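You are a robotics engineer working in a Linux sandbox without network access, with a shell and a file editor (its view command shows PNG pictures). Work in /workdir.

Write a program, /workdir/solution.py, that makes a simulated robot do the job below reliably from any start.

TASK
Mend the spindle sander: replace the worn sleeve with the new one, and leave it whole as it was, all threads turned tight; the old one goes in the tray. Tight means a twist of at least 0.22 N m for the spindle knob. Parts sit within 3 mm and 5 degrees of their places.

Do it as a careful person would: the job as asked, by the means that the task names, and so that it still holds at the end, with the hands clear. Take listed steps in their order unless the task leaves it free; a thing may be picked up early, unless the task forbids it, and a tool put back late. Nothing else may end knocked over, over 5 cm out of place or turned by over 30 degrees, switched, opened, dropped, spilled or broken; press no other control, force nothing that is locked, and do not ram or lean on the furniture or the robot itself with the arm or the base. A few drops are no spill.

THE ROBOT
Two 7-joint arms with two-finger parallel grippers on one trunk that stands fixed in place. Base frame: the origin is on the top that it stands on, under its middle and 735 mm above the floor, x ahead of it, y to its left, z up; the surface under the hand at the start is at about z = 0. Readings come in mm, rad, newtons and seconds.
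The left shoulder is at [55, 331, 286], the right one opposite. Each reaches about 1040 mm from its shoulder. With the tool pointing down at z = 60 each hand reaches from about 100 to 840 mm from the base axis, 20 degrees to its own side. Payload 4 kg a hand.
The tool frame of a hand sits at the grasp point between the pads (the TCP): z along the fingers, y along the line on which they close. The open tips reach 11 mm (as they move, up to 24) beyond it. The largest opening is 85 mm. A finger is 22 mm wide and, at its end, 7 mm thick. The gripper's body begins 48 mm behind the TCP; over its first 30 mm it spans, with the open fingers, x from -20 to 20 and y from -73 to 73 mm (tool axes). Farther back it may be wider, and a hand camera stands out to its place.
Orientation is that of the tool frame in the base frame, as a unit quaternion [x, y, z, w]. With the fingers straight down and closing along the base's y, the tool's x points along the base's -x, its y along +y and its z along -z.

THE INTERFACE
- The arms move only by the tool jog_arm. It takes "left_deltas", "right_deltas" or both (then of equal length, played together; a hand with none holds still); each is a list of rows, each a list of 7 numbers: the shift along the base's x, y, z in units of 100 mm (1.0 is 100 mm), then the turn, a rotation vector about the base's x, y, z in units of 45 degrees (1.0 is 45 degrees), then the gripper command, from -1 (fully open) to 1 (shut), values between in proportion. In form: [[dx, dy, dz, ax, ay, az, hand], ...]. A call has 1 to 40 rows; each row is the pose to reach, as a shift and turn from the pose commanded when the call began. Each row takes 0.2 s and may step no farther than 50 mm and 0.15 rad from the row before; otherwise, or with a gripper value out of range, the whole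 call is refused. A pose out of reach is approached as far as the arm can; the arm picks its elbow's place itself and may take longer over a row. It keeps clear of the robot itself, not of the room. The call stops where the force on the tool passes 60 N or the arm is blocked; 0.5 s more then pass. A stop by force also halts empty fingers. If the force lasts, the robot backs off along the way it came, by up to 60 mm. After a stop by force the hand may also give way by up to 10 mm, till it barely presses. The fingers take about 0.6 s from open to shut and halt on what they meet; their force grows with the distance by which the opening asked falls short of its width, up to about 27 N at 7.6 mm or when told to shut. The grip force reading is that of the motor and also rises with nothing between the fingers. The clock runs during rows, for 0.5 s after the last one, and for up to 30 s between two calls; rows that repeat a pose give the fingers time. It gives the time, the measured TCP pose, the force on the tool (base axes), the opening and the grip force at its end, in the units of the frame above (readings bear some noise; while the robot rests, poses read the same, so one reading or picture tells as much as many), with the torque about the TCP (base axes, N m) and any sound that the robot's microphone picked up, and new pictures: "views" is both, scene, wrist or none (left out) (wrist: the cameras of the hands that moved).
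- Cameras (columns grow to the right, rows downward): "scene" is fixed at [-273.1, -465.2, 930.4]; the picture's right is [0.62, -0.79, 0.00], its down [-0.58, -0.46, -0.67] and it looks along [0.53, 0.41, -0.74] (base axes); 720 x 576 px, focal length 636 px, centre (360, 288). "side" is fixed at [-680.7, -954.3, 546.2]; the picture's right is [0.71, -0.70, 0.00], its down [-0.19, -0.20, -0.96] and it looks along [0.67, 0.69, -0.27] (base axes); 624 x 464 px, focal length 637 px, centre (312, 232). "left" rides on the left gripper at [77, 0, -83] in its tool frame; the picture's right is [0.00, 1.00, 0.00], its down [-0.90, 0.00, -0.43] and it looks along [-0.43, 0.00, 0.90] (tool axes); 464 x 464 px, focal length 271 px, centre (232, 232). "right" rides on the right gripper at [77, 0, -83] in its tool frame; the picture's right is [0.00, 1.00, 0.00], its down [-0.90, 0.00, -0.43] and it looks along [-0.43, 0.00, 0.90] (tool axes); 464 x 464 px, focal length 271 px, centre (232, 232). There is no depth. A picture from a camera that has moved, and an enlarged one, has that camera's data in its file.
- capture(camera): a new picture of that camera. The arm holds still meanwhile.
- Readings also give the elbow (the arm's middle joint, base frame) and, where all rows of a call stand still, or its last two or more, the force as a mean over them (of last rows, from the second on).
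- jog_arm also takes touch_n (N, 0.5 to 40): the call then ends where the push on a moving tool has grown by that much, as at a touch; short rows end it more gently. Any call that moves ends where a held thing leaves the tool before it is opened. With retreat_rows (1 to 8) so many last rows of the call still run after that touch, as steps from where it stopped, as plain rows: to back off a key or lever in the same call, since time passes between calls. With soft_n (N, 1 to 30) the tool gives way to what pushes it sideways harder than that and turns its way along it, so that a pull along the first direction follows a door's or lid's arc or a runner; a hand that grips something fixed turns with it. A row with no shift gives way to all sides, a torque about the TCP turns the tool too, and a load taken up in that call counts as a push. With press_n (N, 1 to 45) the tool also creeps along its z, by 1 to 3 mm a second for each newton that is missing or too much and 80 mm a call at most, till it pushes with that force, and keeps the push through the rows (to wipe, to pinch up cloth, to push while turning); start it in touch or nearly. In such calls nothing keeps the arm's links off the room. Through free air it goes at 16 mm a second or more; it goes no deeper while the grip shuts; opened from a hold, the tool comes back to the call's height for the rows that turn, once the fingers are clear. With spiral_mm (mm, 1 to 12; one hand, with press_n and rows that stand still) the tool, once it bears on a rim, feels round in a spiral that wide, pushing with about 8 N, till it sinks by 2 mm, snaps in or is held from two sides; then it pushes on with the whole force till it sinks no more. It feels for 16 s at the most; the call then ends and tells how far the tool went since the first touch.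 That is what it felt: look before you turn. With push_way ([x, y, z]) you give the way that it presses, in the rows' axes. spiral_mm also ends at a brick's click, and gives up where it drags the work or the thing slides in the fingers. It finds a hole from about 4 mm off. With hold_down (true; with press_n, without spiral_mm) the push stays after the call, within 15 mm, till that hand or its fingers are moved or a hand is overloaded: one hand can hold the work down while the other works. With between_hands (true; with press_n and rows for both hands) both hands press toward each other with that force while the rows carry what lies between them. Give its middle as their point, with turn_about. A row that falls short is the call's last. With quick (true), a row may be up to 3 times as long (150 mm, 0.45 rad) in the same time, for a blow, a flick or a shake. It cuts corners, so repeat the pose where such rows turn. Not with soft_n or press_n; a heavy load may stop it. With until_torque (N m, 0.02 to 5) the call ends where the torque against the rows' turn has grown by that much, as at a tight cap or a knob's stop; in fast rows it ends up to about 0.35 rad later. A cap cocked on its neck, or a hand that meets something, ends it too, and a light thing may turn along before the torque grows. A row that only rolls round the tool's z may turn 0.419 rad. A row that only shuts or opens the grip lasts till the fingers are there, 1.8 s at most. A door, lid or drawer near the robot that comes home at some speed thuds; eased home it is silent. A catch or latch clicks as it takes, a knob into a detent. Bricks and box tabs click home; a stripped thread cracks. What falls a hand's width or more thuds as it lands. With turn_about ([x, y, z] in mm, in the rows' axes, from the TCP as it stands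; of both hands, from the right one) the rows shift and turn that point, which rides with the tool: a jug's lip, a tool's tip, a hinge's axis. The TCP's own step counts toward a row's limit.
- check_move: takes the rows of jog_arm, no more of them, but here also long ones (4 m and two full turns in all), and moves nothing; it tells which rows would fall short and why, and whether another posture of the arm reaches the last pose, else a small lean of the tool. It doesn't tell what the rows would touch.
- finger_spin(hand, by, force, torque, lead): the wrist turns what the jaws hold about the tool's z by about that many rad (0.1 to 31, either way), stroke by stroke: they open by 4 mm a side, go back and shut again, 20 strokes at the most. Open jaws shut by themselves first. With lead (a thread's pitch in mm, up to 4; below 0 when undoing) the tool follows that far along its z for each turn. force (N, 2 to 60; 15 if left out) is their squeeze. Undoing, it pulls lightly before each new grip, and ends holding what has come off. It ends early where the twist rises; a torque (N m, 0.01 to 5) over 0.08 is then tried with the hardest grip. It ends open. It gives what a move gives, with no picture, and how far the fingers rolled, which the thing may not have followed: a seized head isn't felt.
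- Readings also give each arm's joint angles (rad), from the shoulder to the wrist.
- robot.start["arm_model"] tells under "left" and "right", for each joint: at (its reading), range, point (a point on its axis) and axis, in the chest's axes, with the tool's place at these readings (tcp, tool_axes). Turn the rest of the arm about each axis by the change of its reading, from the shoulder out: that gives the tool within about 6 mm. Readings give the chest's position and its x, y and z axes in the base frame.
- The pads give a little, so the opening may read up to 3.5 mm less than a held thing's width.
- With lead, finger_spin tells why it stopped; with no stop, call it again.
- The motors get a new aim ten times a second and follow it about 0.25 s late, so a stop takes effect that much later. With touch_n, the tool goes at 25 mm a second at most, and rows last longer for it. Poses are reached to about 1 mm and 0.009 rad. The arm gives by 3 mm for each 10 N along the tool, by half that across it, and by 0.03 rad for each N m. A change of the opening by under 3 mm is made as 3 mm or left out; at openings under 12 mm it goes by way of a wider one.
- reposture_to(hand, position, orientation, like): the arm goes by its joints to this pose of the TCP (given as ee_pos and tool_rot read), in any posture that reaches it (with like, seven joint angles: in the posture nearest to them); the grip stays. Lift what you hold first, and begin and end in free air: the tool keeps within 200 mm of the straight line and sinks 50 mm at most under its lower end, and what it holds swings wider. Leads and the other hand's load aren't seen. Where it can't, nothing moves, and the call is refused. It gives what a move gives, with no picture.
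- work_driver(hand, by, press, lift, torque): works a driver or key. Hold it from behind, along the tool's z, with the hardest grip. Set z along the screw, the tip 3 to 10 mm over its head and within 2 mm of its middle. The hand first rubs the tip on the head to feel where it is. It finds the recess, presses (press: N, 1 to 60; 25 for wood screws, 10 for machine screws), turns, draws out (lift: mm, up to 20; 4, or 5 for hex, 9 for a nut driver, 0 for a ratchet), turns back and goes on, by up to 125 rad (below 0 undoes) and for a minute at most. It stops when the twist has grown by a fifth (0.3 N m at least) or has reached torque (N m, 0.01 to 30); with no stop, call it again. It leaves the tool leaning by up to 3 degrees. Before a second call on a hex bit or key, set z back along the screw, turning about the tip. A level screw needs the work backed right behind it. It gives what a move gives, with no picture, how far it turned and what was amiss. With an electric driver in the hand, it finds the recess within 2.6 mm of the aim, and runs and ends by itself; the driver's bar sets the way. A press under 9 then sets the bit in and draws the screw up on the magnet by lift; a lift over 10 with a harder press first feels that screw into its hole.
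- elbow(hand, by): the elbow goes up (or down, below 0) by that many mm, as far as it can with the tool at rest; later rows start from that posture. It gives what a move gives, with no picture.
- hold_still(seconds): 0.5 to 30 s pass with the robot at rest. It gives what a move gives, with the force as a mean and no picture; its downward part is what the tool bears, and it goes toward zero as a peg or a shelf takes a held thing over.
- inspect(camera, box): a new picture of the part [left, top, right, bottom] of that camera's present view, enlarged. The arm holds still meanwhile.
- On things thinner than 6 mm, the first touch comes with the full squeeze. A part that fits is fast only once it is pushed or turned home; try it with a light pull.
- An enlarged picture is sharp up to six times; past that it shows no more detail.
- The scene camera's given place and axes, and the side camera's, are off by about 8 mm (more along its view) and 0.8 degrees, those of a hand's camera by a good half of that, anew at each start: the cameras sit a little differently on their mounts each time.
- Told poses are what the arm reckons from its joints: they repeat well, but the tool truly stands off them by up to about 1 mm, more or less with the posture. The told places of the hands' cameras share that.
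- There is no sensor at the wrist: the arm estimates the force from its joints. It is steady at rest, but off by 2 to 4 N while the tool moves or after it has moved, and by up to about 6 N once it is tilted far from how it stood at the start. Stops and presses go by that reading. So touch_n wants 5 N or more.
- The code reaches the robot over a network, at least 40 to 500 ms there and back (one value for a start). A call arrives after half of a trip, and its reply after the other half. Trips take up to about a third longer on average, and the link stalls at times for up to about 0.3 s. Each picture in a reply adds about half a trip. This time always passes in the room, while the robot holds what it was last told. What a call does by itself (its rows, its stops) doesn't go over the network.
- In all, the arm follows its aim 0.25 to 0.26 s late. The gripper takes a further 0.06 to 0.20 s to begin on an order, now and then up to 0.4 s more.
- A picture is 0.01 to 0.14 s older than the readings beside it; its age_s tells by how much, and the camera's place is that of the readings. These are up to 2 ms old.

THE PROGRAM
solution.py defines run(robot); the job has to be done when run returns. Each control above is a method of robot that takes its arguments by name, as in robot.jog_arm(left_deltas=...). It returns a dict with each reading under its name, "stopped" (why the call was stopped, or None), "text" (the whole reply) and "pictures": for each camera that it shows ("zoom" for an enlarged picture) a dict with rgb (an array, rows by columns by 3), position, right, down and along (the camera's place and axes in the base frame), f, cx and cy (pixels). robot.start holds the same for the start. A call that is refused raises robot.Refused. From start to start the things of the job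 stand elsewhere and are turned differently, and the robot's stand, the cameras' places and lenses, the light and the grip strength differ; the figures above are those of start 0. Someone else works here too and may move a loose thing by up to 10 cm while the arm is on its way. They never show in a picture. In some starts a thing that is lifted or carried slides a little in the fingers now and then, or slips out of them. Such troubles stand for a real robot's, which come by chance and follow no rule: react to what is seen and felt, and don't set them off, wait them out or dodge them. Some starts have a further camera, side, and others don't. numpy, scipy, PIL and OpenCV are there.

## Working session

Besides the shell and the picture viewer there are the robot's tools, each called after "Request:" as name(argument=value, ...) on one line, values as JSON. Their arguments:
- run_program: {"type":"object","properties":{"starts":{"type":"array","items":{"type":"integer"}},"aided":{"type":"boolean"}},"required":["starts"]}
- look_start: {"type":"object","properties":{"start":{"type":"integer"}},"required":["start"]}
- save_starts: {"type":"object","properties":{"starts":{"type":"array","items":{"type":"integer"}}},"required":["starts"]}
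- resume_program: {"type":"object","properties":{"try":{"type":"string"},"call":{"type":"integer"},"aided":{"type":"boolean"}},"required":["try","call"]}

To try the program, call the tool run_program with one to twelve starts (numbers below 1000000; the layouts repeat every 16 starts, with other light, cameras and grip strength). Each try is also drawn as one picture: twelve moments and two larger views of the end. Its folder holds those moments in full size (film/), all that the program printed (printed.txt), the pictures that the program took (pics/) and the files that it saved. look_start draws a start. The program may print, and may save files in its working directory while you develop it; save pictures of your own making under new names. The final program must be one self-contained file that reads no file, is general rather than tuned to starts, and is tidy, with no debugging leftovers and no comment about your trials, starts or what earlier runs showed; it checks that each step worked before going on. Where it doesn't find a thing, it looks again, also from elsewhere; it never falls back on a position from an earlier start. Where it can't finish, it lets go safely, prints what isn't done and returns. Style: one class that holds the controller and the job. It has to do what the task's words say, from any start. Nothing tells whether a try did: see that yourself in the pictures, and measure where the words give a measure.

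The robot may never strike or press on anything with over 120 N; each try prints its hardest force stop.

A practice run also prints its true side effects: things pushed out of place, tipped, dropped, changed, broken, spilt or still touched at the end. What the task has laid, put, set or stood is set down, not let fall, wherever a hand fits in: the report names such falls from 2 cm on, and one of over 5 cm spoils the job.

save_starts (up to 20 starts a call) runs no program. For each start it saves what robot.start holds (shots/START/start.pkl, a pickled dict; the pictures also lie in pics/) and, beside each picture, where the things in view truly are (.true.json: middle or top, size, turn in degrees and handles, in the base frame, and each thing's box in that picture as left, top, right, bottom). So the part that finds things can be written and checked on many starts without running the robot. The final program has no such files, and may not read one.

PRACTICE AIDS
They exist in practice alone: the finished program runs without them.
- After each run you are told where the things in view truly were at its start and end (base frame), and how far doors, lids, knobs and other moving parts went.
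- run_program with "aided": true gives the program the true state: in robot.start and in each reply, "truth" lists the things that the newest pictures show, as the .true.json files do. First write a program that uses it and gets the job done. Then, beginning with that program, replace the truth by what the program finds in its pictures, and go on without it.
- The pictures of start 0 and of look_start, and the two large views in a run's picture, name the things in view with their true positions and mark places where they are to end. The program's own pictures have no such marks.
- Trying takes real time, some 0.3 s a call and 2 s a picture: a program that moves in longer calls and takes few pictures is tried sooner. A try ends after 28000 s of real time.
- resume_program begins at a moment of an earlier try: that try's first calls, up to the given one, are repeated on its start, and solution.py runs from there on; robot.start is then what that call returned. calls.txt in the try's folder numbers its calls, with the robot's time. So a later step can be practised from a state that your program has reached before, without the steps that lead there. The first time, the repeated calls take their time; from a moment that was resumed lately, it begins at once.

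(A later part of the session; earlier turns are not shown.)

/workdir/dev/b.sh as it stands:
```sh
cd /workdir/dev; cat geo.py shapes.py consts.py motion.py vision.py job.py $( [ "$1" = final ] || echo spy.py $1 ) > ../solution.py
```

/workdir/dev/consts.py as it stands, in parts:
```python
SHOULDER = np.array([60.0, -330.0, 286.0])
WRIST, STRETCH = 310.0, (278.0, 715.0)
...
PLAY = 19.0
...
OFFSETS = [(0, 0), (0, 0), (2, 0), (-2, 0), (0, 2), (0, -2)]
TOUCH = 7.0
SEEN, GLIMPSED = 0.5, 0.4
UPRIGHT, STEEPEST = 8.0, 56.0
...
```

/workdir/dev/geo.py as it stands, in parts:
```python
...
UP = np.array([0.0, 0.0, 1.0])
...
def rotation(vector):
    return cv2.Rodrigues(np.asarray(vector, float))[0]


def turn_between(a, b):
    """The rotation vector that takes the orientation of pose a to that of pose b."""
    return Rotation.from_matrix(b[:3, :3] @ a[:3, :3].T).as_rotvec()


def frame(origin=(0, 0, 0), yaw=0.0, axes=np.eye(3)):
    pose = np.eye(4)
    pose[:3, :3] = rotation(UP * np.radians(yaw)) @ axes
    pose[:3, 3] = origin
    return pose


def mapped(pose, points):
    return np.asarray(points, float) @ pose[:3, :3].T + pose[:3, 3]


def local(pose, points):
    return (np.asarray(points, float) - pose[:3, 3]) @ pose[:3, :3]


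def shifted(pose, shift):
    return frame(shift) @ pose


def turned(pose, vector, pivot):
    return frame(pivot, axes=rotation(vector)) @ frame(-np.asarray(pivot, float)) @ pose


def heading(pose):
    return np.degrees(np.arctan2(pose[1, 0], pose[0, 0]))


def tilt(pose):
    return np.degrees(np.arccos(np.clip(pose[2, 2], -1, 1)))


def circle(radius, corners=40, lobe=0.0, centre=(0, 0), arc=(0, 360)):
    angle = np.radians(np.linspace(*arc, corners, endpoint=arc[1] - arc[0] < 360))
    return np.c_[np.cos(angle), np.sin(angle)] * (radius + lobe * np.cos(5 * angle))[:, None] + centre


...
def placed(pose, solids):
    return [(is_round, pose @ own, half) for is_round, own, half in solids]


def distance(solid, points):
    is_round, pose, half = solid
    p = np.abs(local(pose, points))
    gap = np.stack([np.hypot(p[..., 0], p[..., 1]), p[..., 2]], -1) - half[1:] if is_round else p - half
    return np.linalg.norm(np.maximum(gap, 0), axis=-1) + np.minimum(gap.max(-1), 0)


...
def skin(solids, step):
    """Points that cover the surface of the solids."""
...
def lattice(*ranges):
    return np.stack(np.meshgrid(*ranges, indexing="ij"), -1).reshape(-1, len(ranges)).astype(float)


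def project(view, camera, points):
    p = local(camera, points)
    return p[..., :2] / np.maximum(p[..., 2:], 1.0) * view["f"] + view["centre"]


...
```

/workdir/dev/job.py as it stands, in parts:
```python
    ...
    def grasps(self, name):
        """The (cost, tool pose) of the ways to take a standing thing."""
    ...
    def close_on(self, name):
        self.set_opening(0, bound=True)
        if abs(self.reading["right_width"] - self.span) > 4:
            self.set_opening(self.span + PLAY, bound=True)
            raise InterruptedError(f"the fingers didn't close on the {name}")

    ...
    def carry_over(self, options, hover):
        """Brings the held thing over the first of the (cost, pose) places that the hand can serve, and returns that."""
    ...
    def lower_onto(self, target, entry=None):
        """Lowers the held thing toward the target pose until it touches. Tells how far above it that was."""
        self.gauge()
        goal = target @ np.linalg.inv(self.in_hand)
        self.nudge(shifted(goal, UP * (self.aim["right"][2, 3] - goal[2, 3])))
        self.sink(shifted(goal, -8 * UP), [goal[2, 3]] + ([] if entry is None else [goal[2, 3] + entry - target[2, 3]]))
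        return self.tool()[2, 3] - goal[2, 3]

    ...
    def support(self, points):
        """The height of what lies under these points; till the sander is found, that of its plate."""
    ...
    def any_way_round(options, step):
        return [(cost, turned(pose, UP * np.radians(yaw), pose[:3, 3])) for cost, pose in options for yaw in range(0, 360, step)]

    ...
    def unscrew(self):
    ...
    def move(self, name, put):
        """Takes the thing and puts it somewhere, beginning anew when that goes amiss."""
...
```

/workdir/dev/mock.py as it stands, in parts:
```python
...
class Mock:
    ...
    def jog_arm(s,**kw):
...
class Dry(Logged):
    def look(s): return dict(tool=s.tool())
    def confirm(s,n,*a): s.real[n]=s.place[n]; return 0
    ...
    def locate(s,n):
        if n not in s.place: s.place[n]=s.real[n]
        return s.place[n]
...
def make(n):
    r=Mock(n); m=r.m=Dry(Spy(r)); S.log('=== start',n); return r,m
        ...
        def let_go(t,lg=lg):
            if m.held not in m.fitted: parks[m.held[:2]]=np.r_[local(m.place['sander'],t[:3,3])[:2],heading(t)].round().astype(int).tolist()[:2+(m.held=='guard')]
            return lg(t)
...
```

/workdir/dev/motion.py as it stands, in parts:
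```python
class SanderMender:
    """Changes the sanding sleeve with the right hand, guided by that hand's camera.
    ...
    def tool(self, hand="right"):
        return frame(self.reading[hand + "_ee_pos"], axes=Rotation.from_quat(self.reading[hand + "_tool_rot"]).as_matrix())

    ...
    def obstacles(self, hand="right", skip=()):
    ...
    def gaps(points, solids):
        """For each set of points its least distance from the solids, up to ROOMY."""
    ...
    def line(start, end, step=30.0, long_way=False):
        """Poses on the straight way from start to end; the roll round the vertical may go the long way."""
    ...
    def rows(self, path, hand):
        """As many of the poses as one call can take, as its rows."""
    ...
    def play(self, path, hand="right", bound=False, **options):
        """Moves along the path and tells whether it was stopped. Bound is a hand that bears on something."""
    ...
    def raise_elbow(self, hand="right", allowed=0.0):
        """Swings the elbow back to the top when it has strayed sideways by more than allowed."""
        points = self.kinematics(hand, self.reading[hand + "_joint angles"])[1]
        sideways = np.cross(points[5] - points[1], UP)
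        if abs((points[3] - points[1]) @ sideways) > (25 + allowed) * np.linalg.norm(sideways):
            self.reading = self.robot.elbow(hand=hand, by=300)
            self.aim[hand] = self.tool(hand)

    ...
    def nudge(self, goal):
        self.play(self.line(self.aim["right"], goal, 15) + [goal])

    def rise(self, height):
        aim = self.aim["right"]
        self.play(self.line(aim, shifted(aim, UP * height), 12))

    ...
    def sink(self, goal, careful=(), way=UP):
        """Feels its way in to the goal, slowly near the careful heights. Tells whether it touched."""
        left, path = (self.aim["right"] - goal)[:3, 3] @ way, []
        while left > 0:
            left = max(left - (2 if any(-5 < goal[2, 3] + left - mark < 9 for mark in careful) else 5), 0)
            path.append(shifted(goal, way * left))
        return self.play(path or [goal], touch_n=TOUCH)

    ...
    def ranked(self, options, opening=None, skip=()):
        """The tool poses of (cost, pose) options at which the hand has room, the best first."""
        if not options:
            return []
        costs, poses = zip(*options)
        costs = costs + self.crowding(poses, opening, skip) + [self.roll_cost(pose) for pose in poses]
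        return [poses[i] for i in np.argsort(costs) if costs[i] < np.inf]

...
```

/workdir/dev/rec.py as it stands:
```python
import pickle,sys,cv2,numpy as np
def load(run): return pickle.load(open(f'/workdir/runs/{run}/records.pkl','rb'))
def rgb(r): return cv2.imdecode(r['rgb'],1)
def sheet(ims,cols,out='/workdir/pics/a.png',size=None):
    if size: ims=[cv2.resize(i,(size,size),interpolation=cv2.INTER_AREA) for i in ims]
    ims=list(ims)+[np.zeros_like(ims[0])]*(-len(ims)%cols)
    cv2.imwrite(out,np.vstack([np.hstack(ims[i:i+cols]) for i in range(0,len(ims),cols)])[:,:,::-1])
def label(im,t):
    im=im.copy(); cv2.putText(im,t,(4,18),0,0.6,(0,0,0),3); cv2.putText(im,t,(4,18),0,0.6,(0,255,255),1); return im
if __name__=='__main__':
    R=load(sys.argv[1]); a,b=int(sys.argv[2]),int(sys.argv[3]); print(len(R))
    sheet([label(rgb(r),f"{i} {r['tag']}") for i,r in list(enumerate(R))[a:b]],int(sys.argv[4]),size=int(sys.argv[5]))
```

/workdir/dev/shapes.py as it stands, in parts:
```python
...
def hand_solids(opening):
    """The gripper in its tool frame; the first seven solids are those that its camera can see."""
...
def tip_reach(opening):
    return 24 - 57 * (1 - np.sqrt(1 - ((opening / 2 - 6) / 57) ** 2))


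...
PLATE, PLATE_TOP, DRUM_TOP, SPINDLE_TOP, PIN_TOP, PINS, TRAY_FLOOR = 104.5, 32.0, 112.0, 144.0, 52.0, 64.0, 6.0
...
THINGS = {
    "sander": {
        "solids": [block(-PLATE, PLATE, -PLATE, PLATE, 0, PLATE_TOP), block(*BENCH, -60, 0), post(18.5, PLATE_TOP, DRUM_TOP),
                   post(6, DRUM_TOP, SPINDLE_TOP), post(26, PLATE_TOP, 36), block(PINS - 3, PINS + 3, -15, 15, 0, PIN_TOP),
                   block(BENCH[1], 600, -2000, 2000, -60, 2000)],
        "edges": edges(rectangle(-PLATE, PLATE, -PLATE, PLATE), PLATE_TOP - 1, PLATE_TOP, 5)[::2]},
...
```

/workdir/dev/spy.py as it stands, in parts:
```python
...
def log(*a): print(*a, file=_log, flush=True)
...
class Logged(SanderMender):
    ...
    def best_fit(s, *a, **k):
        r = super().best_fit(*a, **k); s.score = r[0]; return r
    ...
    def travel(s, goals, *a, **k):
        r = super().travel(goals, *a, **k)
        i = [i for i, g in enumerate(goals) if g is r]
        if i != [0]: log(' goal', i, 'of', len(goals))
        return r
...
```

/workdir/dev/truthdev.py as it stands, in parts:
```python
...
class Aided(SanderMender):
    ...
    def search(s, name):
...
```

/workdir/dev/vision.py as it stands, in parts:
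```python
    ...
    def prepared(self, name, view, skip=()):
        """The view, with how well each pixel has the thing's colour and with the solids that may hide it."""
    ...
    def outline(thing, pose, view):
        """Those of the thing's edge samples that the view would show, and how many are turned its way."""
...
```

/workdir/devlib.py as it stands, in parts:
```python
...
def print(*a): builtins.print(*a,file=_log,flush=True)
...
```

```bash
cd /workdir; sed -i "s/def load(run): return pickle.load(open(f'\/workdir\/runs\/{run}\/records.pkl','rb'))/def load(run):\n    d=pickle.load(open(f'\/workdir\/runs\/{run}\/records.pkl','rb')); return d['records'] if isinstance(d,dict) else d/" dev/rec.py; awk '/^FIT new/,/^TAKE washer/' runs/027_start28/log.txt | grep -v gauge | cut -c1-120 | sed 's/stopped in//' | head -60; grep -h "out of reach" runs/027_start{33,20,28}/log.txt | cut -c1-300 | head -5; grep -B3 -A2 "  191 " runs/027_start33/log.txt | cut -c1-120; python3 dev/rec.py 027_start28 45 49 4 464
```

```text
FIT new sleeve
  154 jog18 t=374 p=[186.7 132.9 227.7] y=-97 l=15 F=[2 0 0] w=39.7 el=[101 -72 616] q7=0.2 head pan, tilt: [0.255, 1.17
  156 jog2 t=376 p=[186.3 133.6 227.6] y=-97 l=15 F=[ 3 -1  0] w=39.7 el=[101 -74 617] q7=0.2 head pan, tilt: [0.255, 1.
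  157 jog35 t=380 p=[185.6 133.  178.2] y=-97 l=15 F=[1 0 1] w=39.1 el=[104 -59 605] q7=0.2 head pan, tilt: [0.255, 1.17
 SHORT new sleeve 73.4
  158 jog4 t=382 p=[185.9 133.  178.2] y=-85 l=15 F=[ 1 -1  5] w=39.1 el=[100 -63 608] q7=0.4 head pan, tilt: [0.255, 1.
  160 jog2 t=384 p=[186.  133.  178.2] y=-85 l=15 F=[ 1 -1  5] w=39.1 el=[101 -62 608] q7=0.4 head pan, tilt: [0.255, 1.
  161 jog23 t=386 p=[186.2 132.9 177.8] y=-85 l=15 F=[2 0 1] w=40.0 el=[102 -62 607] q7=0.4 head pan, tilt: [0.255, 1.17
 SHORT new sleeve 73.0
  162 jog7 t=389 p=[186.6 133.4 177.5] y=-109 l=15 F=[-2 -1  2] w=40.0 el=[111 -58 603] q7=0.1 head pan, tilt: [0.255, 1
  164 jog2 t=391 p=[186.5 133.3 177.4] y=-109 l=15 F=[-2 -2  2] w=40.0 el=[110 -58 603] q7=0.1 head pan, tilt: [0.255, 1
  165 jog22 t=393 p=[186.4 132.8 177.4] y=-109 l=15 F=[-1 -2  0] w=40.0 el=[110 -61 605] q7=0.1 head pan, tilt: [0.255, 
 SHORT new sleeve 72.6
  166 jog6 t=395 p=[186.3 133.  177.3] y=-90 l=15 F=[-4 -3  4] w=40.0 el=[106 -62 607] q7=0.3 head pan, tilt: [0.255, 1.
  168 jog2 t=397 p=[186.3 133.  177. ] y=-90 l=15 F=[-4 -3  4] w=40.0 el=[106 -62 607] q7=0.3 head pan, tilt: [0.255, 1.
  169 jog22 t=399 p=[186.5 133.4 176.8] y=-90 l=15 F=[-2 -2 -1] w=40.0 el=[108 -61 606] q7=0.3 head pan, tilt: [0.255, 1
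 SHORT new sleeve 72.0
  170 jog5 t=401 p=[187.  133.3 176.6] y=-104 l=15 F=[-4 -3  5] w=40.0 el=[113 -59 603] q7=0.1 head pan, tilt: [0.255, 1
  172 jog2 t=404 p=[186.9 133.1 176.4] y=-104 l=15 F=[-4 -1  2] w=40.0 el=[113 -60 604] q7=0.1 head pan, tilt: [0.255, 1
  173 jog22 t=405 p=[186.7 133.2 176. ] y=-104 l=15 F=[-3 -1  1] w=40.0 el=[112 -59 604] q7=0.1 head pan, tilt: [0.255, 
 SHORT new sleeve 71.2
  174 jog1 t=406 p=[186.7 132.7 183. ] y=-104 l=15 F=[-2  1 -3] w=40.0 el=[112 -63 607] q7=0.1 head pan, tilt: [0.255, 1
  176 jog2 t=409 p=[186.7 132.8 183.5] y=-104 l=15 F=[-2 -1 -1] w=40.0 el=[112 -63 607] q7=0.1 head pan, tilt: [0.255, 1
  177 jog25 t=411 p=[186.5 133.2 176. ] y=-104 l=15 F=[-2 -2  0] w=40.0 el=[113 -60 604] q7=0.1 head pan, tilt: [0.255, 
 SHORT new sleeve 71.2
  178 jog4 t=413 p=[186.1 133.5 175.7] y=-92 l=15 F=[-2 -1  2] w=40.0 el=[110 -61 606] q7=0.2 head pan, tilt: [0.255, 1.
  180 jog2 t=415 p=[186.1 133.5 175.5] y=-92 l=15 F=[-2 -1  2] w=40.0 el=[110 -61 606] q7=0.2 head pan, tilt: [0.255, 1.
  181 jog21 t=417 p=[186.8 133.2 175. ] y=-92 l=15 F=[-2  0 -2] w=40.0 el=[112 -62 606] q7=0.3 head pan, tilt: [0.255, 1
 SHORT new sleeve 70.2
  182 jog7 t=419 p=[187.1 133.3 173.1] y=-116 l=15 F=[-2 -1  1] w=40.0 el=[118 -61 604] q7=-0.1 head pan, tilt: [0.255, 
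  184 jog2 t=421 p=[187.5 133.5 173. ] y=-116 l=15 F=[-1  0  1] w=40.0 el=[119 -59 603] q7=-0.1 head pan, tilt: [0.255, 
  185 jog20 t=426 p=[186.9 132.6 104.4] y=-116 l=15 F=[ 2 -1  2] w=40.0 el=[124 -36 580] q7=-0.0 head pan, tilt: [0.255,
 short new sleeve -0.4
  186 jog2 t=428 p=[186.9 132.7 104.4] y=-116 l=15 F=[ 2 -1  1] w=60.0 el=[125 -36 580] q7=-0.0 head pan, tilt: [0.255, 
  187 jog8 t=431 p=[186.7 132.4 194.3] y=-116 l=15 F=[ 1  0 -2] w=60.0 el=[119 -69 611] q7=-0.1 head pan, tilt: [0.255, 
 confirm new sleeve #44 0.70 off=0.9 err=[-0.6  0.5  0.1] tilt 0/0
TAKE washer
  191 elb0 t=404 p=[132.7  96.4 107.8] y=-24 l=0 F=[ 0 -1  2] w=57.6 el=[ 143 -122  642] q7=1.1 right hand out of reach, approached as far as the arm can: row 1
  193 elb0 t=467 p=[222.4 -47.8  82.1] y=-96 l=0 F=[0 0 0] w=26.0 el=[ 100 -149  664] q7=0.8 right hand out of reach, approached as far as the arm can: row 1
  202 elb0 t=484 p=[133.4  99.  107.8] y=-88 l=0 F=[0 0 0] w=58.0 el=[  47 -104  640] q7=0.5 right hand out of reach, approached as far as the arm can: row 1
  32 elb0 t=76 p=[186.6 132.9 209.5] y=-114 l=0 F=[ 0 -1 -1] w=58.3 el=[  76 -128  655] q7=0.0 right hand out of reach, approached as far as the arm can: row 1 head pan, tilt: [0.255, 1.175]
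  196 elb0 t=451 p=[323.4  72.9 189.3] y=150 l=0 F=[ 0  0 -1] w=65.2 el=[ 137 -132  649] q7=-1.3 right hand out of reach, approached as far as the arm can: row 1 head pan, tilt: [0.255, 1.175]
 confirm collar #47 0.66 off=0.2 err=[-0.6 -0.9  0.1] tilt 0/0
TAKE knob
  190 jog15 t=403 p=[132.2  96.4 107.7] y=-24 l=0 F=[ 0 -2  2] w=57.6 el=[ 169 -124  636] q7=1.0
  191 elb0 t=404 p=[132.7  96.4 107.8] y=-24 l=0 F=[ 0 -1  2] w=57.6 el=[ 143 -122  642] q7=1.1 right hand out of reach,
 confirm knob #48 0.77 off=0.5 err=[-0.6 -0.5  0. ] tilt 0/0
  193 jog2 t=406 p=[133.2  96.6 107.8] y=-24 l=0 F=[ 0 -1  2] w=57.6 el=[ 144 -122  642] q7=1.1
48
```

View /workdir/pics/a.png

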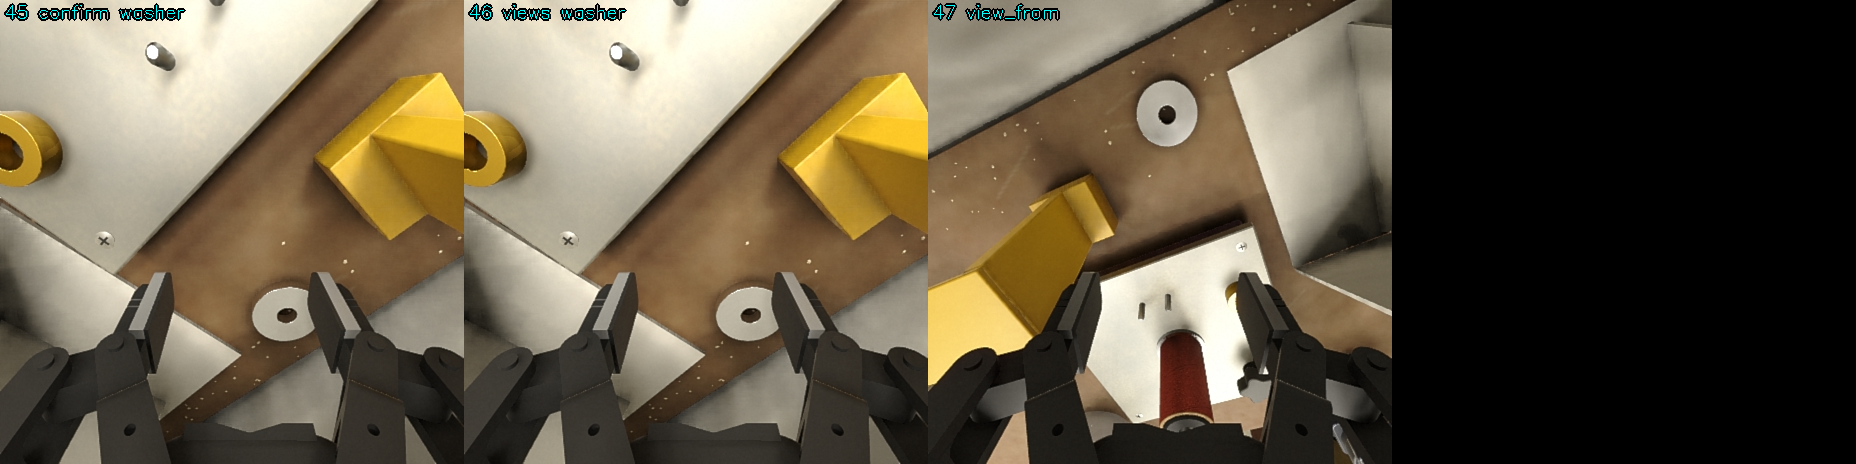

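```bash
cd /workdir; awk '/^FIT new/,/SHORT/' runs/027_start21/log.txt | cut -c1-120 | head; cat > solution.py <<'E'
import numpy as np
def run(robot):
    r=robot.start
    def jog(rows,**k):
        r=robot.jog_arm(right_deltas=[[0,0,z/100,0,0,0,1] if np.isscalar(z) else z for z in rows],**k); return r
    z=r['right_ee_pos'][2]
    r=jog(list(np.linspace(0,186-z,6)[1:])); out=[]
    from scipy.spatial.transform import Rotation as R
    ax=R.from_quat(r['right_tool_rot']).as_matrix()
    for i in range(14):
        r=jog(list(-np.arange(2,21,2.)),touch_n=7)
        out.append((i*5,round(r['right_ee_pos'][2]-105,1),r['right_width']))
        r=jog(list(np.linspace(0,186-r['right_ee_pos'][2],4)[1:]))
        r=jog([[0,0,0,0,0,5/45,1]]*2)
    print(out)
E
```

```text
FIT new sleeve
 gauge new sleeve #35 0.60 err=[-0.4 -0.7  0.3] tilt 0/0
  153 jog16 t=322 p=[186.4  29.8 227.4] y=-97 l=28 F=[-1  0  0] w=39.2 el=[ 131 -102  632] q7=0.1
 gauge new sleeve #36 0.57 err=[ 0.4 -0.7 -0.6] tilt 0/0
  155 jog2 t=324 p=[185.8  30.6 227.3] y=-97 l=28 F=[ 0 -1  1] w=39.2 el=[ 131 -102  632] q7=0.1
  156 jog35 t=328 p=[185.7  31.1 177.8] y=-97 l=28 F=[ 1 -1  1] w=40.0 el=[137 -82 617] q7=0.1 stopped in row 16 (right 
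 SHORT new sleeve 72.7
FIT new sleeve
 gauge new sleeve #66 0.71 err=[-0.5 -1.5 -0.6] tilt 0/1
  276 jog10 t=466 p=[185.5  30.9 228. ] y=-97 l=29 F=[ 0 -2  2] w=40.0 el=[ 160 -106  628] q7=0.0
```

Request:
resume_program(try="027_start21", call=155)

```text
start 21: the program ran to its end; ended at 393 s after 43 calls; force stops 0; side effects: spindle sleeve is still touched; picture: runs/028_start21/film.png
truly, at the start (base frame, mm): new sleeve middle [125.0, -157.0, 37.0], turned 104.0 degrees; drum washer middle [186.0, 32.0, 116.0], turned -97.0 degrees; brass collar middle [186.0, 32.0, 127.0], turned -97.0 degrees; spindle guard middle [218.0, 29.0, 101.0], turned -97.0 degrees; spindle knob middle [186.0, 32.0, 147.0], turned -97.0 degrees; worn sleeve middle [186.0, 32.0, 73.0], turned -97.0 degrees; worn tray top [268.0, 259.0, 6.0], turned -97.0 degrees; tray middle [268.0, 259.0, 18.0], turned -97.0 degrees; leaflet middle [290.0, -313.0, 133.0], turned -96.0 degrees
truly, at the end (base frame, mm): rubber drum middle [186.0, 32.0, 74.0], turned -105.0 degrees; new sleeve middle [185.0, 32.0, 155.0], turned 168.0 degrees; drum washer middle [99.0, 193.0, 4.0], turned 129.0 degrees; brass collar middle [239.0, 102.0, 39.0], turned -97.0 degrees; spindle guard middle [357.0, 74.0, 69.0], turned 174.0 degrees; spindle knob middle [133.0, 99.0, 45.0], turned -15.0 degrees; worn sleeve middle [267.0, 259.0, 43.0], turned -82.0 degrees; worn tray top [268.0, 259.0, 6.0], turned -97.0 degrees; tray middle [268.0, 259.0, 18.0], turned -97.0 degrees; leaflet middle [290.0, -313.0, 133.0], turned -96.0 degrees
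[(0, 72.8, 40.0), (5, 60.8, 40.5), (10, 61.4, 40.5), (15, 60.8, 40.5), (20, 61.2, 40.5), (25, 61.3, 40.5), (30, 72.2, 40.5), (35, 60.8, 40.5), (40, 61.3, 40.5), (45, 61.1, 40.5), (50, 72.2, 40.5), (55, 72.2, 40.5), (60, 72.3, 40.5), (65, 61.0, 40.5)]
```

```bash
cd /workdir/dev; cat > rp.py <<'E'
"""Replay of recorded pictures through the perception code."""
import sys,pickle,time,rec,collections
exec(''.join(open(f'/workdir/dev/{n}.py').read() for n in('geo','shapes','consts','motion','vision','job')))
np.set_printoptions(precision=2,suppress=True,linewidth=200)
def middle(n,p): return mapped(p,(32-PINS if n=='guard' else 0,0,THINGS[n]['height']/2))
class Rob:
    def __init__(s,start): s.start=start
    def capture(s,camera): return dict(pictures=dict(right=dict(rgb=rec.rgb(s.r),f=s.r['f'],cx=s.r['cx'],cy=s.r['cy'])))
def load(run):
    d=pickle.load(open(f'/workdir/runs/{run}/records.pkl','rb')); return SanderMender(Rob(d['start'])),d['records']
def at(m,r):
    m.robot.r=r; d=m.reading=dict(m.reading); d['right_ee_pos']=r['tool'][:3,3]; d['right_tool_rot']=Rotation.from_matrix(r['tool'][:3,:3]).as_quat(); d['right_width']=r['width']
    d['left_joint angles'],d['left_ee_pos'],d['left_tool_rot']=r['left']; d['right_joint angles']=r['q']; m.aim={h:m.tool(h) for h in m.aim}
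    m.place=dict(r['place']); m.held=r['held']; m.in_hand=r['in_hand']; m.fitted=set(r['fitted']); m.mount=r['mount']; m.span=r['span']
    v=m.look(); v['rgb']=rec.rgb(r); return v
def draw(m,name,pose,v,sc=1,thing=None,im=None,col=(0,255,0)):
    v=m.prepared(name,v); rows=m.outline(thing or THINGS[name],pose,v)[0]
    if im is None: im=cv2.resize(v['rgb'],None,fx=sc,fy=sc,interpolation=cv2.INTER_CUBIC)
    for p in project(v,v['camera'],mapped(pose,rows[:,0])): cv2.circle(im,tuple(int(q) for q in np.round(((p+0.5)*sc-0.5)*8)),6,col,-1,cv2.LINE_AA,3)
    return im
E
cat > r8.py <<'E'
from rp import *
res=collections.defaultdict(list)
for s in (20,21,23,28,29,33):
    m,R=load(f'027_start{s}'); ref=None; k=0
    for i,r in enumerate(R):
        if not r['tag'].startswith('gauge'):
            if not r['held']: ref=None; k=0
            continue
        k+=1
        if k>2: continue
        v=at(m,r); n=m.held; tool=v['tool']; pv=[m.prepared(n,v)]
        sc,p=m.best_fit(n,pv,[tool@(m.in_hand if ref is None else ref)],0,(4,0.5,4,0,4,9*(n=='knob')),tool[:3,:3]); p=np.linalg.inv(tool)@p
        if ref is None: ref=p; b=middle(n,p)-middle(n,m.in_hand)
        else: res[n].append((s,i,sc,*b[[0,2]],*(middle(n,p)-middle(n,ref))[[0,2]],np.degrees(turn_between(ref,p))[1]))
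for n,a in res.items():
    a=np.array(a); print(n,len(a),'bias rms',np.sqrt((a[:,3:5]**2).mean(0)),'diff rms',np.sqrt((a[:,5:]**2).mean(0)),'max',np.abs(a[:,5:]).max(0))
print(np.array(res['new sleeve']))
m,R=load('027_start23'); ims=[]
for i in (36,39,45):
    v=at(m,R[i]); ims.append(draw(m,'new sleeve',v['tool']@m.in_hand if m.held else m.place['new sleeve'],v))
rec.sheet(ims,3)
E
python3 r8.py; sed -n '/^TAKE new/,/  156 /p' ../runs/027_start23/log.txt | cut -c1-110 | head -32
```

```text
guard 11 bias rms [0.29 0.42] diff rms [0.29 0.14 0.23] max [0.52 0.24 0.45]
knob 11 bias rms [0.6  0.71] diff rms [0.41 0.43 0.39] max [0.9  0.92 0.65]
collar 11 bias rms [0.76 1.06] diff rms [0.27 0.43 1.62] max [0.81 1.27 2.67]
washer 11 bias rms [0.69 0.7 ] diff rms [0.24 0.36 0.4 ] max [0.39 0.66 0.88]
worn sleeve 6 bias rms [0.61 0.49] diff rms [0.28 0.42 0.2 ] max [0.46 0.84 0.35]
new sleeve 7 bias rms [1.64 1.24] diff rms [0.69 0.21 0.78] max [1.58 0.37 1.76]
[[20.   40.    0.6  -0.73 -0.74  1.58 -0.09  1.76]
 [21.   36.    0.59 -1.96  0.93 -0.7   0.37  0.2 ]
 [23.   36.    0.64 -1.44  1.22 -0.43  0.25  0.98]
 [23.   46.    0.57 -3.18  2.1  -0.13  0.   -0.17]
 [28.   36.    0.55 -0.62  0.61 -0.05  0.18  0.07]
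 [29.   36.    0.69 -0.41  0.31 -0.12  0.13  0.05]
 [33.   36.    0.62 -1.31  1.75 -0.34  0.25 -0.35]]
TAKE new sleeve
  145 jog15 t=283 p=[354.6 121.1 124.7] y=-90 l=28 F=[1 0 1] w=60.0 el=[222  -3 495] q7=0.5
 confirm new sleeve #33 0.64 off=0.3 err=[-0.1  0.   0.1] tilt 0/0
  147 jog2 t=284 p=[355.6 120.9 123.7] y=-90 l=28 F=[ 1 -1 -1] w=60.0 el=[224  -2 492] q7=0.5
  148 jog11 t=287 p=[354.5 121.3  68.9] y=-90 l=28 F=[1 0 1] w=60.0 el=[227   9 471] q7=0.4
 confirm new sleeve #34 0.62 off=1.1 err=[0.  1.1 0.1] tilt 0/0
  150 jog2 t=289 p=[354.4 121.3  68.9] y=-90 l=28 F=[1 0 1] w=40.8 el=[227   9 470] q7=0.4
  151 jog3 t=290 p=[354.5 121.5  94.8] y=-90 l=28 F=[1 0 0] w=40.8 el=[224   4 482] q7=0.4
FIT new sleeve
 gauge new sleeve #35 0.66 err=[-0.3  1.4  1. ] tilt 0/0
 goal [] of 24
INTERRUPTED in fit there is no way for the new sleeve
BACK_OFF
  153 jog5 t=298 p=[353.7 144.8 138.4] y=-90 l=28 F=[ 1  0 -1] w=40.8 el=[222  11 471] q7=0.5
FIT new sleeve
 gauge new sleeve #36 0.66 err=[-0.1  0.6  0.6] tilt 0/0
 goal [] of 24
INTERRUPTED in fit there is no way for the new sleeve
BACK_OFF
  155 jog4 t=306 p=[353.9 144.8 184.5] y=-90 l=28 F=[1 0 0] w=40.8 el=[220   6 481] q7=0.5
FIT new sleeve
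 gauge new sleeve #37 0.65 err=[0.1 0.7 0.7] tilt 0/0
  157 jog15 t=311 p=[186.1  81.3 227.6] y=-97 l=28 F=[ 0  0 -1] w=40.8 el=[129 -63 603] q7=0.1
 gauge new sleeve #38 0.61 err=[0.3 0.2 0.8] tilt 0/0
  159 jog2 t=312 p=[186.   81.5 227.1] y=-96 l=28 F=[ 0 -1 -1] w=40.8 el=[128 -61 602] q7=0.1
  160 jog35 t=319 p=[185.4  81.3 105.3] y=-96 l=28 F=[ 1 -1  0] w=40.8 el=[140 -23 563] q7=0.1 stopped in row 
 short new sleeve 0.4
  161 jog2 t=320 p=[185.4  81.2 105.2] y=-96 l=28 F=[ 1 -2 -1] w=60.9 el=[140 -23 562] q7=0.1
  162 jog8 t=323 p=[185.5  81.  194.4] y=-96 l=28 F=[ 1  0 -1] w=60.9 el=[133 -55 596] q7=0.1
 MOVED new sleeve #39 0.40 off=inf 
INTERRUPTED in fit the new sleeve didn't go on
BACK_OFF
```

View /workdir/pics/a.png

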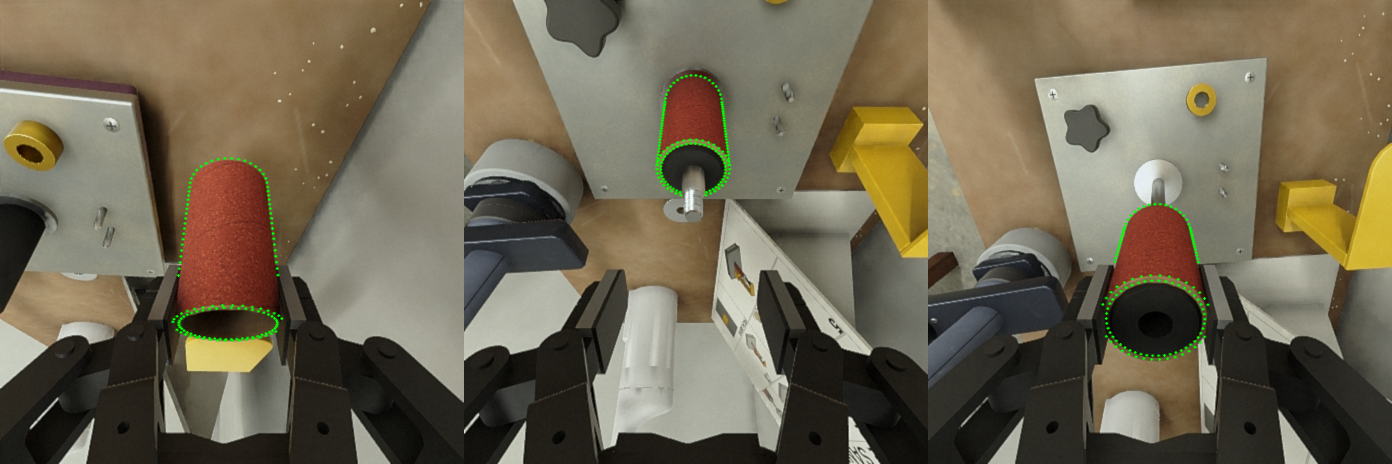

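```bash
cd /workdir/dev; cat > ed.py <<'E'
class F:
    def __init__(s,n): s.n='/workdir/dev/'+n+'.py'; s.s=open(s.n).read()
    def rep(s,a,b):
        assert s.s.count(a)==1,(s.s.count(a),a); s.s=s.s.replace(a,b); open(s.n,'w').write(s.s)
    def fn(s,name,text):
        """Replaces a method."""
        import re
        m=re.search(r'(    @staticmethod\n)?    def '+name+r'\(.*?(?=\n    def |\n    @static|\n    # ---|\n\ndef |\Z)',s.s,re.S); assert m,name
        s.s=s.s[:m.start()]+text.strip('\n')+'\n'*bool(text.strip())+s.s[m.end()+(not text.strip()):]; open(s.n,'w').write(s.s)
E
python3 - <<'E'
from ed import F
v=F('vision'); j=F('job'); m=F('motion'); sp=F('spy'); sh=F('shapes'); c=F('consts')
v.rep("for _, pose in tries[:5]:","for pose in [pose for _, pose in tries[:5]] + seeds[:bool(views)]:")
v.fn('gauge','''
    def gauge(self):
        """Looks whether the held thing has slid in the fingers since the last look, and notes how it sits now."""
        name, tool, first = self.held, self.tool(), self.sighted is None
        views, pose = [self.prepared(name, self.look())], tool @ (self.in_hand if first else self.sighted)
        spread = (4, 0.5, 4, 0, 4, 9 * (name == "knob"))
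        kept = self.best_fit(name, views, [pose], 0, spread, tool[:3, :3])
        seeds = [turned(pose, tool[:3, 1] * np.radians(pitch), mapped(tool, 8 * UP)) for pitch in range(-24, 25, 6)]
        slid = self.best_fit(name, views, seeds, 12, spread, tool[:3, :3])
        score, seen = slid if slid[0] > kept[0] + 0.08 else kept
        middle = UP * THINGS[name]["height"] / 2
        shift, ray = mapped(seen, middle) - mapped(pose, middle), mapped(pose, middle) - views[0]["camera"][:3, 3]
        across = np.linalg.norm(np.cross(shift, ray)) / np.linalg.norm(ray)
        pitch = np.degrees(abs(turn_between(pose, seen) @ tool[:3, 1]))
        moved = max(across, pitch * min(THINGS[name]["size"], 100) / 130) > (2.5 if first else 1.0)
        if score > SEEN - 0.05 and (moved or first):
            self.sighted = np.linalg.inv(tool) @ seen
            if moved:
                self.in_hand = self.sighted @ np.linalg.inv(pose) @ tool @ self.in_hand
''')
m.rep("self.held = self.in_hand = self.span = None","self.held = self.in_hand = self.sighted = self.span = None")
m.rep("def sink(self, goal, careful=(), way=UP):","def sink(self, goal, careful=(), way=UP, touch=TOUCH):")
m.rep("touch_n=TOUCH","touch_n=touch")
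j.fn('holds','''
    def holds(self, name, pose):
        """The ways to take a thing that lies or is hard to get at, as (width, [(cost, tool pose), ...]) for each
        width between the pads. The cheapest are those that let the hand stand it up with the least lean."""
        thing, body = THINGS[name], placed(pose, THINGS[name]["solids"])
        level = 90 + np.degrees(np.arctan2(pose[2, 1], pose[2, 0]))
        for width, across, sites in SITES[name]:
            yaws = (across, across + 180) if across is not None else level + np.arange(0, 360, 30 if abs(pose[2, 2]) > 0.96 else 180)
            closings = [y for y in ((pose @ frame(yaw=yaw))[:3, 0] for yaw in yaws) if abs(y[2]) < 0.5]
            shut, apart = (skin(hand_solids(opening)[:7], 6) for opening in (width, width + PLAY))
            options = []
            for y, lean, site in itertools.product(closings, range(-54, 55, 9), mapped(pose, sites)):
                z = rotation(y * np.radians(lean)) @ (y * y[2] - UP) / np.sqrt(1 - y[2] ** 2)
                tool = frame(site, axes=np.c_[np.cross(y, z), y, z])
                depth = max((mapped(tool, shut)[:, 2].min() - self.support(site[None])[0] - 1.5) / z[2], 5)
                tool = shifted(tool, -depth * z)
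                if depth < tip_reach(width) - 1 and self.gaps(mapped(tool, apart)[None], body)[0] > 4:
                    after = np.degrees(np.arccos(np.clip(-z @ pose[:3, 2] if thing["period"] else abs(z @ pose[:3, 2]), -1, 1)))
                    cost = 0 if name == "worn sleeve" else max(abs(lean), after) + 100 * (after > STEEPEST)
                    options.append((cost + abs(lean) / 4 + depth / 2 + (site - pose[:3, 3]) @ z / 4, tool))
            yield width, options
''')
j.fn('reach_for','''
    def hover_over(self, name):
        """Brings the open hand before the thing. Returns the grasp, the way back from it, and whether it is the usual one."""
        thing, pose = THINGS[name], self.locate(name)
        top = max(mapped(pose, thing["edges"][:, 0])[:, 2].max(), (SPINDLE_TOP - 5) * (name in self.fitted))
        usual = [(thing["grip"][1], self.grasps(name))] if tilt(pose) < UPRIGHT else []
        for count, (width, options) in enumerate(itertools.chain(usual, self.holds(name, pose) if name not in self.fitted else [])):
            def lead_in(grasp):
                return UP * (top + 50 - grasp[2, 3]) if count < len(usual) else -60 * grasp[:3, 2]

            grasp = self.travel(self.ranked(options, width + PLAY, skip=[name]), opening=width + PLAY, lead_in=lead_in)
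            if grasp is not None:
                self.span = width
                return grasp, lead_in(grasp), count < len(usual)
        raise InterruptedError(f"the hand has no way to the {name}")

    def reach_for(self, name):
        """Brings the open fingers round the thing. Tells whether that is its usual grasp."""
        for _ in range(6):
            grasp, way, usual = self.hover_over(name)
            if name == "knob" and usual:
                self.raise_elbow(allowed=10)
            before = self.place[name]
            if self.confirm(name) > 8:
                continue
            turn = (heading(self.place[name] @ np.linalg.inv(before)) + 18) % 36 - 18
            grasp = shifted(turned(grasp, UP * np.radians(turn), before[:3, 3]), (self.place[name] - before)[:3, 3])
            self.nudge(shifted(grasp, way))
            if not self.sink(grasp, way=way / np.linalg.norm(way)) and self.confirm(name, GLIMPSED) < 4:
                return usual
            self.play(self.line(self.aim["right"], shifted(grasp, way), 12))
        raise InterruptedError(f"the fingers didn't get round the {name}")
''')
j.fn('pick_up','''
    def pick_up(self, name):
        """Takes the thing as it stands or lies, and lifts it clear. Tells whether it is in its usual grasp."""
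        usual = self.reach_for(name)
        fitted = name in self.fitted
        if fitted and name == "knob":
            self.unscrew()
        else:
            self.close_on(name)
        pose = self.place.pop(name)
        self.held, self.in_hand, self.sighted = name, np.linalg.inv(self.tool()) @ pose, None
        self.in_hand[1, 3] -= mapped(self.in_hand, UP * THINGS[name]["height"] / 2)[1]
        self.fitted.discard(name)
        self.gauge()
        self.rise((PIN_TOP if name == "guard" else SPINDLE_TOP) + 15 - pose[2, 3] if fitted else 25)
        return usual
''')
j.rep('''"""Takes the thing; one that has fallen over is stood up first, unless it only goes to the tray."""''','''"""Takes the thing; one that lies or is hard to get at is first stood up in the open, unless it goes to the tray."""''')
j.rep("def lower_onto(self, target, entry=None):","def lower_onto(self, target, entry=None, touch=TOUCH):")
j.rep('''        self.sink(shifted(goal, -8 * UP), [goal[2, 3]] + ([] if entry is None else [goal[2, 3] + entry - target[2, 3]]))
''','''        careful = [goal[2, 3]] + ([] if entry is None else [goal[2, 3] + entry - target[2, 3]])
        self.sink(shifted(goal, -8 * UP), careful, touch=touch)
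''')
j.fn('free_spots','''
    def free_spots(self, radius, on_plate=False, farthest=260):
        """The (cost, point) of the places with that much room round them; those in the open and near the spindle are cheap."""
        sander = self.place["sander"]
        grid = lattice(np.arange(-135, 200, 15), np.arange(-255, farthest, 15), [0])
        inset = PLATE - np.abs(grid[:, :2]).max(1)
        spots = mapped(sander, grid[(on_plate & (inset > radius + 12)) | (inset < -radius - 16)])
        spots[:, 2] = self.support(spots)
        solids = self.obstacles(skip=["sander"]) + placed(sander, THINGS["sander"]["solids"][2:])
        low, high = (np.min([distance(solid, spots + height * UP) for solid in solids for height in heights], 0)
                     for heights in ((20, 70, 110), (230,)))
        costs = 0.2 * np.linalg.norm((spots - sander[:3, 3])[:, :2], axis=1) + 2 * np.maximum(45 + radius - low, 0)
        costs += 0.6 * np.maximum(140 - high, 0) + np.maximum(STRETCH[0] + 20 - np.linalg.norm((spots - SHOULDER)[:, :2], axis=1), 0)
        return list(zip(costs[low > radius + 12], spots[low > radius + 12]))
''')
j.rep("return options[:120] if guard else self.any_way_round(options[:25], 45)","return options[:300] if guard else self.any_way_round(options[:40], 45)")
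j.rep("holds = sorted(self.holds(name, rest)[0], key=lambda hold: hold[0])[:2]","holds = sorted(sum((options for _, options in self.holds(name, rest)), []), key=lambda hold: hold[0])[:2]")
j.fn('fit','''
    def fit(self, name):
        """Puts the held thing on the spindle or, the guard, on its pins. Where it sticks, it is lifted off and tried
        a little turned, and then a little to the sides."""
        seat, entry = self.seat(name), THINGS[name]["entry"]
        options = [(0, seat)] if name == "guard" else self.any_way_round([(0, seat)], 15)
        target = self.carry_over(options, (PIN_TOP if name == "guard" else SPINDLE_TOP) + 15 - seat[2, 3])
        for miss in [(0, 0)] * 2 * ("sleeve" in name) + OFFSETS:
            short = self.lower_onto(shifted(target, (*miss, 0)), entry)
            for _ in range(3):
                if 2.5 < short < entry - 8 - seat[2, 3]:
                    short = self.lower_onto(shifted(target, (*miss, 0)), touch=2 * TOUCH)
            if abs(short) < 2.5:
                self.fitted.add(name)
                if self.let_go(target) < 3 or np.linalg.norm((self.locate(name) - seat)[:3, 3]) < 3:
                    return
                break
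            self.rise(max(entry + 7 - seat[2, 3] - short, 7))
            if name != "guard":
                target = target @ frame(yaw=-13 * np.sign(self.reading["right_joint angles"][6]))
        raise InterruptedError(f"the {name} didn't go on")
''')
s=sh.s; sh.rep(s[s.index('# Where the pads may take'):],'''# Where else the pads may take a thing: the width, the heading of the line on which they close (None for any), the points.
SITES = {"guard": [(50, 90, [(0, 0, 55), (0, 0, 85)]), (10, 0, [(0, y, z) for y in (-10, 10) for z in (55, 80)])],
         "knob": [(39, None, [(0, 0, 19)])], "collar": [(26, None, [(0, 0, 7)])], "washer": [(46, None, [(0, 0, 6.5)])],
         "worn sleeve": [(41, None, [(0, 0, 37)])], "new sleeve": [(41, None, [(0, 0, 17), (0, 0, 57)])]}
''')
sp.rep("'hardest', 'stops so'","'hardest', 'stops so', 'head pan'")
sp.rep("and 'joints allow' not in l]","and 'joints allow' not in l and k != 'elbow']")
E
sh b.sh; cd /workdir; (python3 dev/mock.py 33 0 1 2 3 4 5 6 7 8 9 10 11 12 13 14 15) 2>&1 | tail -30; grep INTERRUPTED /tmp/mock/log.txt
```

```text
33 ok 6 522 s cpu 10 elb u -186.0 105.0 L [  9 409 696] {gu: [-90, 165, -7], kn: [-60, 60], co: [45, 75], wa: [165, 120], wo: [54, 235]}
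0 ok 6 523 s cpu 10 elb u -189.0 42.0 L [ 57 357 706] {gu: [165, -30, -97], kn: [-60, 60], co: [45, -75], wa: [-105, 150], wo: [54, 235]}
1 ok 6 529 s cpu 11 elb u -187.0 122.0 L [ 95 332 705] {gu: [-75, 165, -7], kn: [-60, 60], co: [45, 75], wa: [165, 120], wo: [54, 235]}
2 ok 6 522 s cpu 9 elb u -247.0 105.0 L [ 72 344 706] {gu: [165, -30, -97], kn: [-60, -60], co: [45, 75], wa: [165, 120], wo: [54, 235]}
3 ok 6 514 s cpu 10 elb u -194.0 19.0 L [ 83 337 706] {gu: [165, -30, -97], kn: [-60, -60], co: [45, -75], wa: [0, -150], wo: [54, 235]}
4 ok 6 540 s cpu 12 elb u -206.0 37.0 L [ 88 335 706] {gu: [165, -30, -97], kn: [-60, 60], co: [45, 75], wa: [-105, 150], wo: [54, 235]}
5 ok 6 521 s cpu 9 elb u -194.0 40.0 L [ 78 342 706] {gu: [165, 30, -96], kn: [-60, 60], co: [45, 75], wa: [-105, 150], wo: [58, 235]}
6 ok 6 514 s cpu 5 elb u -188.0 80.0 L [ 73 344 706] {gu: [165, 30, -97], kn: [-60, -60], co: [45, 75], wa: [165, -45], wo: [54, 235]}
7 ok 6 517 s cpu 6 elb u -185.0 110.0 L [ 75 342 706] {gu: [-30, -165, -6], kn: [-60, 60], co: [45, 75], wa: [165, -45], wo: [58, 235]}
8 ok 6 529 s cpu 6 elb u -178.0 60.0 L [ 72 346 706] {gu: [165, 30, -96], kn: [-60, 60], co: [45, 75], wa: [-105, 150], wo: [58, 235]}
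9 ok 6 526 s cpu 6 elb u -189.0 39.0 L [ 81 338 706] {gu: [165, -30, -97], kn: [-60, -60], co: [45, 75], wa: [-30, -165], wo: [54, 235]}
10 ok 6 514 s cpu 9 elb u -181.0 38.0 L [ 78 340 706] {gu: [165, -30, -97], kn: [-60, 60], co: [45, -75], wa: [-15, -150], wo: [54, 235]}
11 ok 6 522 s cpu 8 elb u -195.0 117.0 L [ 73 346 706] {gu: [165, -30, -97], kn: [-60, -60], co: [45, -75], wa: [0, -150], wo: [54, 235]}
12 ok 6 517 s cpu 6 elb u -201.0 68.0 L [ 69 348 706] {gu: [165, -30, -97], kn: [-60, -60], co: [45, 75], wa: [165, 120], wo: [54, 235]}
13 ok 6 530 s cpu 6 elb u -200.0 43.0 L [ 71 347 707] {gu: [165, -30, -97], kn: [-60, 60], co: [45, 75], wa: [-105, 150], wo: [54, 235]}
14 ok 6 541 s cpu 7 elb u -177.0 41.0 L [ 92 333 706] {gu: [165, -30, -97], kn: [-60, 60], co: [45, 75], wa: [-105, 150], wo: [54, 235]}
15 ok 6 522 s cpu 7 elb u -185.0 38.0 L [ 75 342 706] {gu: [165, -30, -97], kn: [-60, -60], co: [45, -75], wa: [-15, -165], wo: [54, 235]}
```

```bash
cd /workdir/dev; cat > m3.py <<'E'
from mock import *
import copy,collections
rng=np.random.default_rng(int(sys.argv[1])); names=sys.argv[3:] or ['guard','knob','collar','new sleeve','worn sleeve']
stats=collections.defaultdict(list)
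def snap(m,r): return copy.deepcopy((m.place,m.fitted,m.aim,m.opening,m.span,m.reading,r.r,r.cmd,m.real))
def back(m,r,s): m.place,m.fitted,m.aim,m.opening,m.span,m.reading,r.r,r.cmd,m.real=copy.deepcopy(s); m.held=None
for n in rng.choice(16,int(sys.argv[2]),replace=False):
    r,m=make(n); states=[]; co=m.carry_over
    def carry(o,h):
        st=snap(m,r); p0=m.tool()@m.in_hand; t=co(o,h); states.append((m.held,st,p0[:3,3],t[:3,3])); return t
    m.carry_over=carry; m.run(); m.carry_over=co
    for name,st,a,b in states:
        if name not in names: continue
        back(m,r,st)
        rests=[p for p in m.rests(name) if tilt(p)>10 and (name!='guard' or tilt(p)<170)]
        for _ in range(300):
            pt=a+(b-a)*rng.random()+rng.normal(0,45,3); pt[2]=0; pt[2]=m.support(pt[None])[0]
            P=frame(pt,rng.uniform(0,360))@rests[rng.integers(len(rests))]; pts=mapped(P,THINGS[name]['edges'][:,0])
            if m.gaps((pts+UP*3)[None],m.obstacles())[0]>1 and (m.support(pts)==pt[2]).mean()>0.8: break
        m.real[name]=P; m.opening['right']=60; m.travel([shifted(m.aim['right'],UP*max(240-m.aim['right'][2,3],1))]); cnt=[0]; su=Logged.stand_up
        def stand(nm): cnt[0]+=1; su(m,nm)
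        m.stand_up=stand; t0=time.time(); T0=r.t; S.log('#### case',n,name,local(m.place['sander'],pt),tilt(P))
        try:
            m.move(name,m.put_in_tray if name=='worn sleeve' else lambda nm:None); res='ok'
        except (RuntimeError,AssertionError) as e: res=str(e)[:40]
        del m.stand_up
        stats[name].append((res=='ok',cnt[0],time.time()-t0))
        if res!='ok' or cnt[0]>3: print(n,name,'tilt',round(tilt(P)),'at',local(m.place['sander'],pt).round(),'dir',round(np.degrees(np.arctan2(P[1,2],P[0,2]))),res,cnt,round(time.time()-t0),flush=True)
for k,a in stats.items(): a=np.array(a); print(k,int(a[:,0].sum()),'of',len(a),'rounds',a[a[:,0]>0,1].astype(int),'cpu',a[:,2].mean().round())
E
cd /workdir/dev; timeout 570 python3 m3.py 1 5 2>&1 | tail -40
```

```text
6 guard tilt 90 at [27. 39. 32.] dir 3 joint limit [2] 23
6 knob tilt 55 at [-25. -71.  32.] dir -92 the knob can't be stood up [42] 128
6 collar tilt 90 at [ 37. -11.  32.] dir -132 joint limit [0] 0
6 worn sleeve tilt 90 at [-18.  63.  32.] dir 31 the hand has no way to the worn sleeve [0] 0
6 new sleeve tilt 90 at [ -61. -148.    0.] dir 150 the new sleeve can't be stood up [42] 65
6 collar tilt 90 at [34. 88. 32.] dir 57 the collar can't be stood up [42] 195
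```

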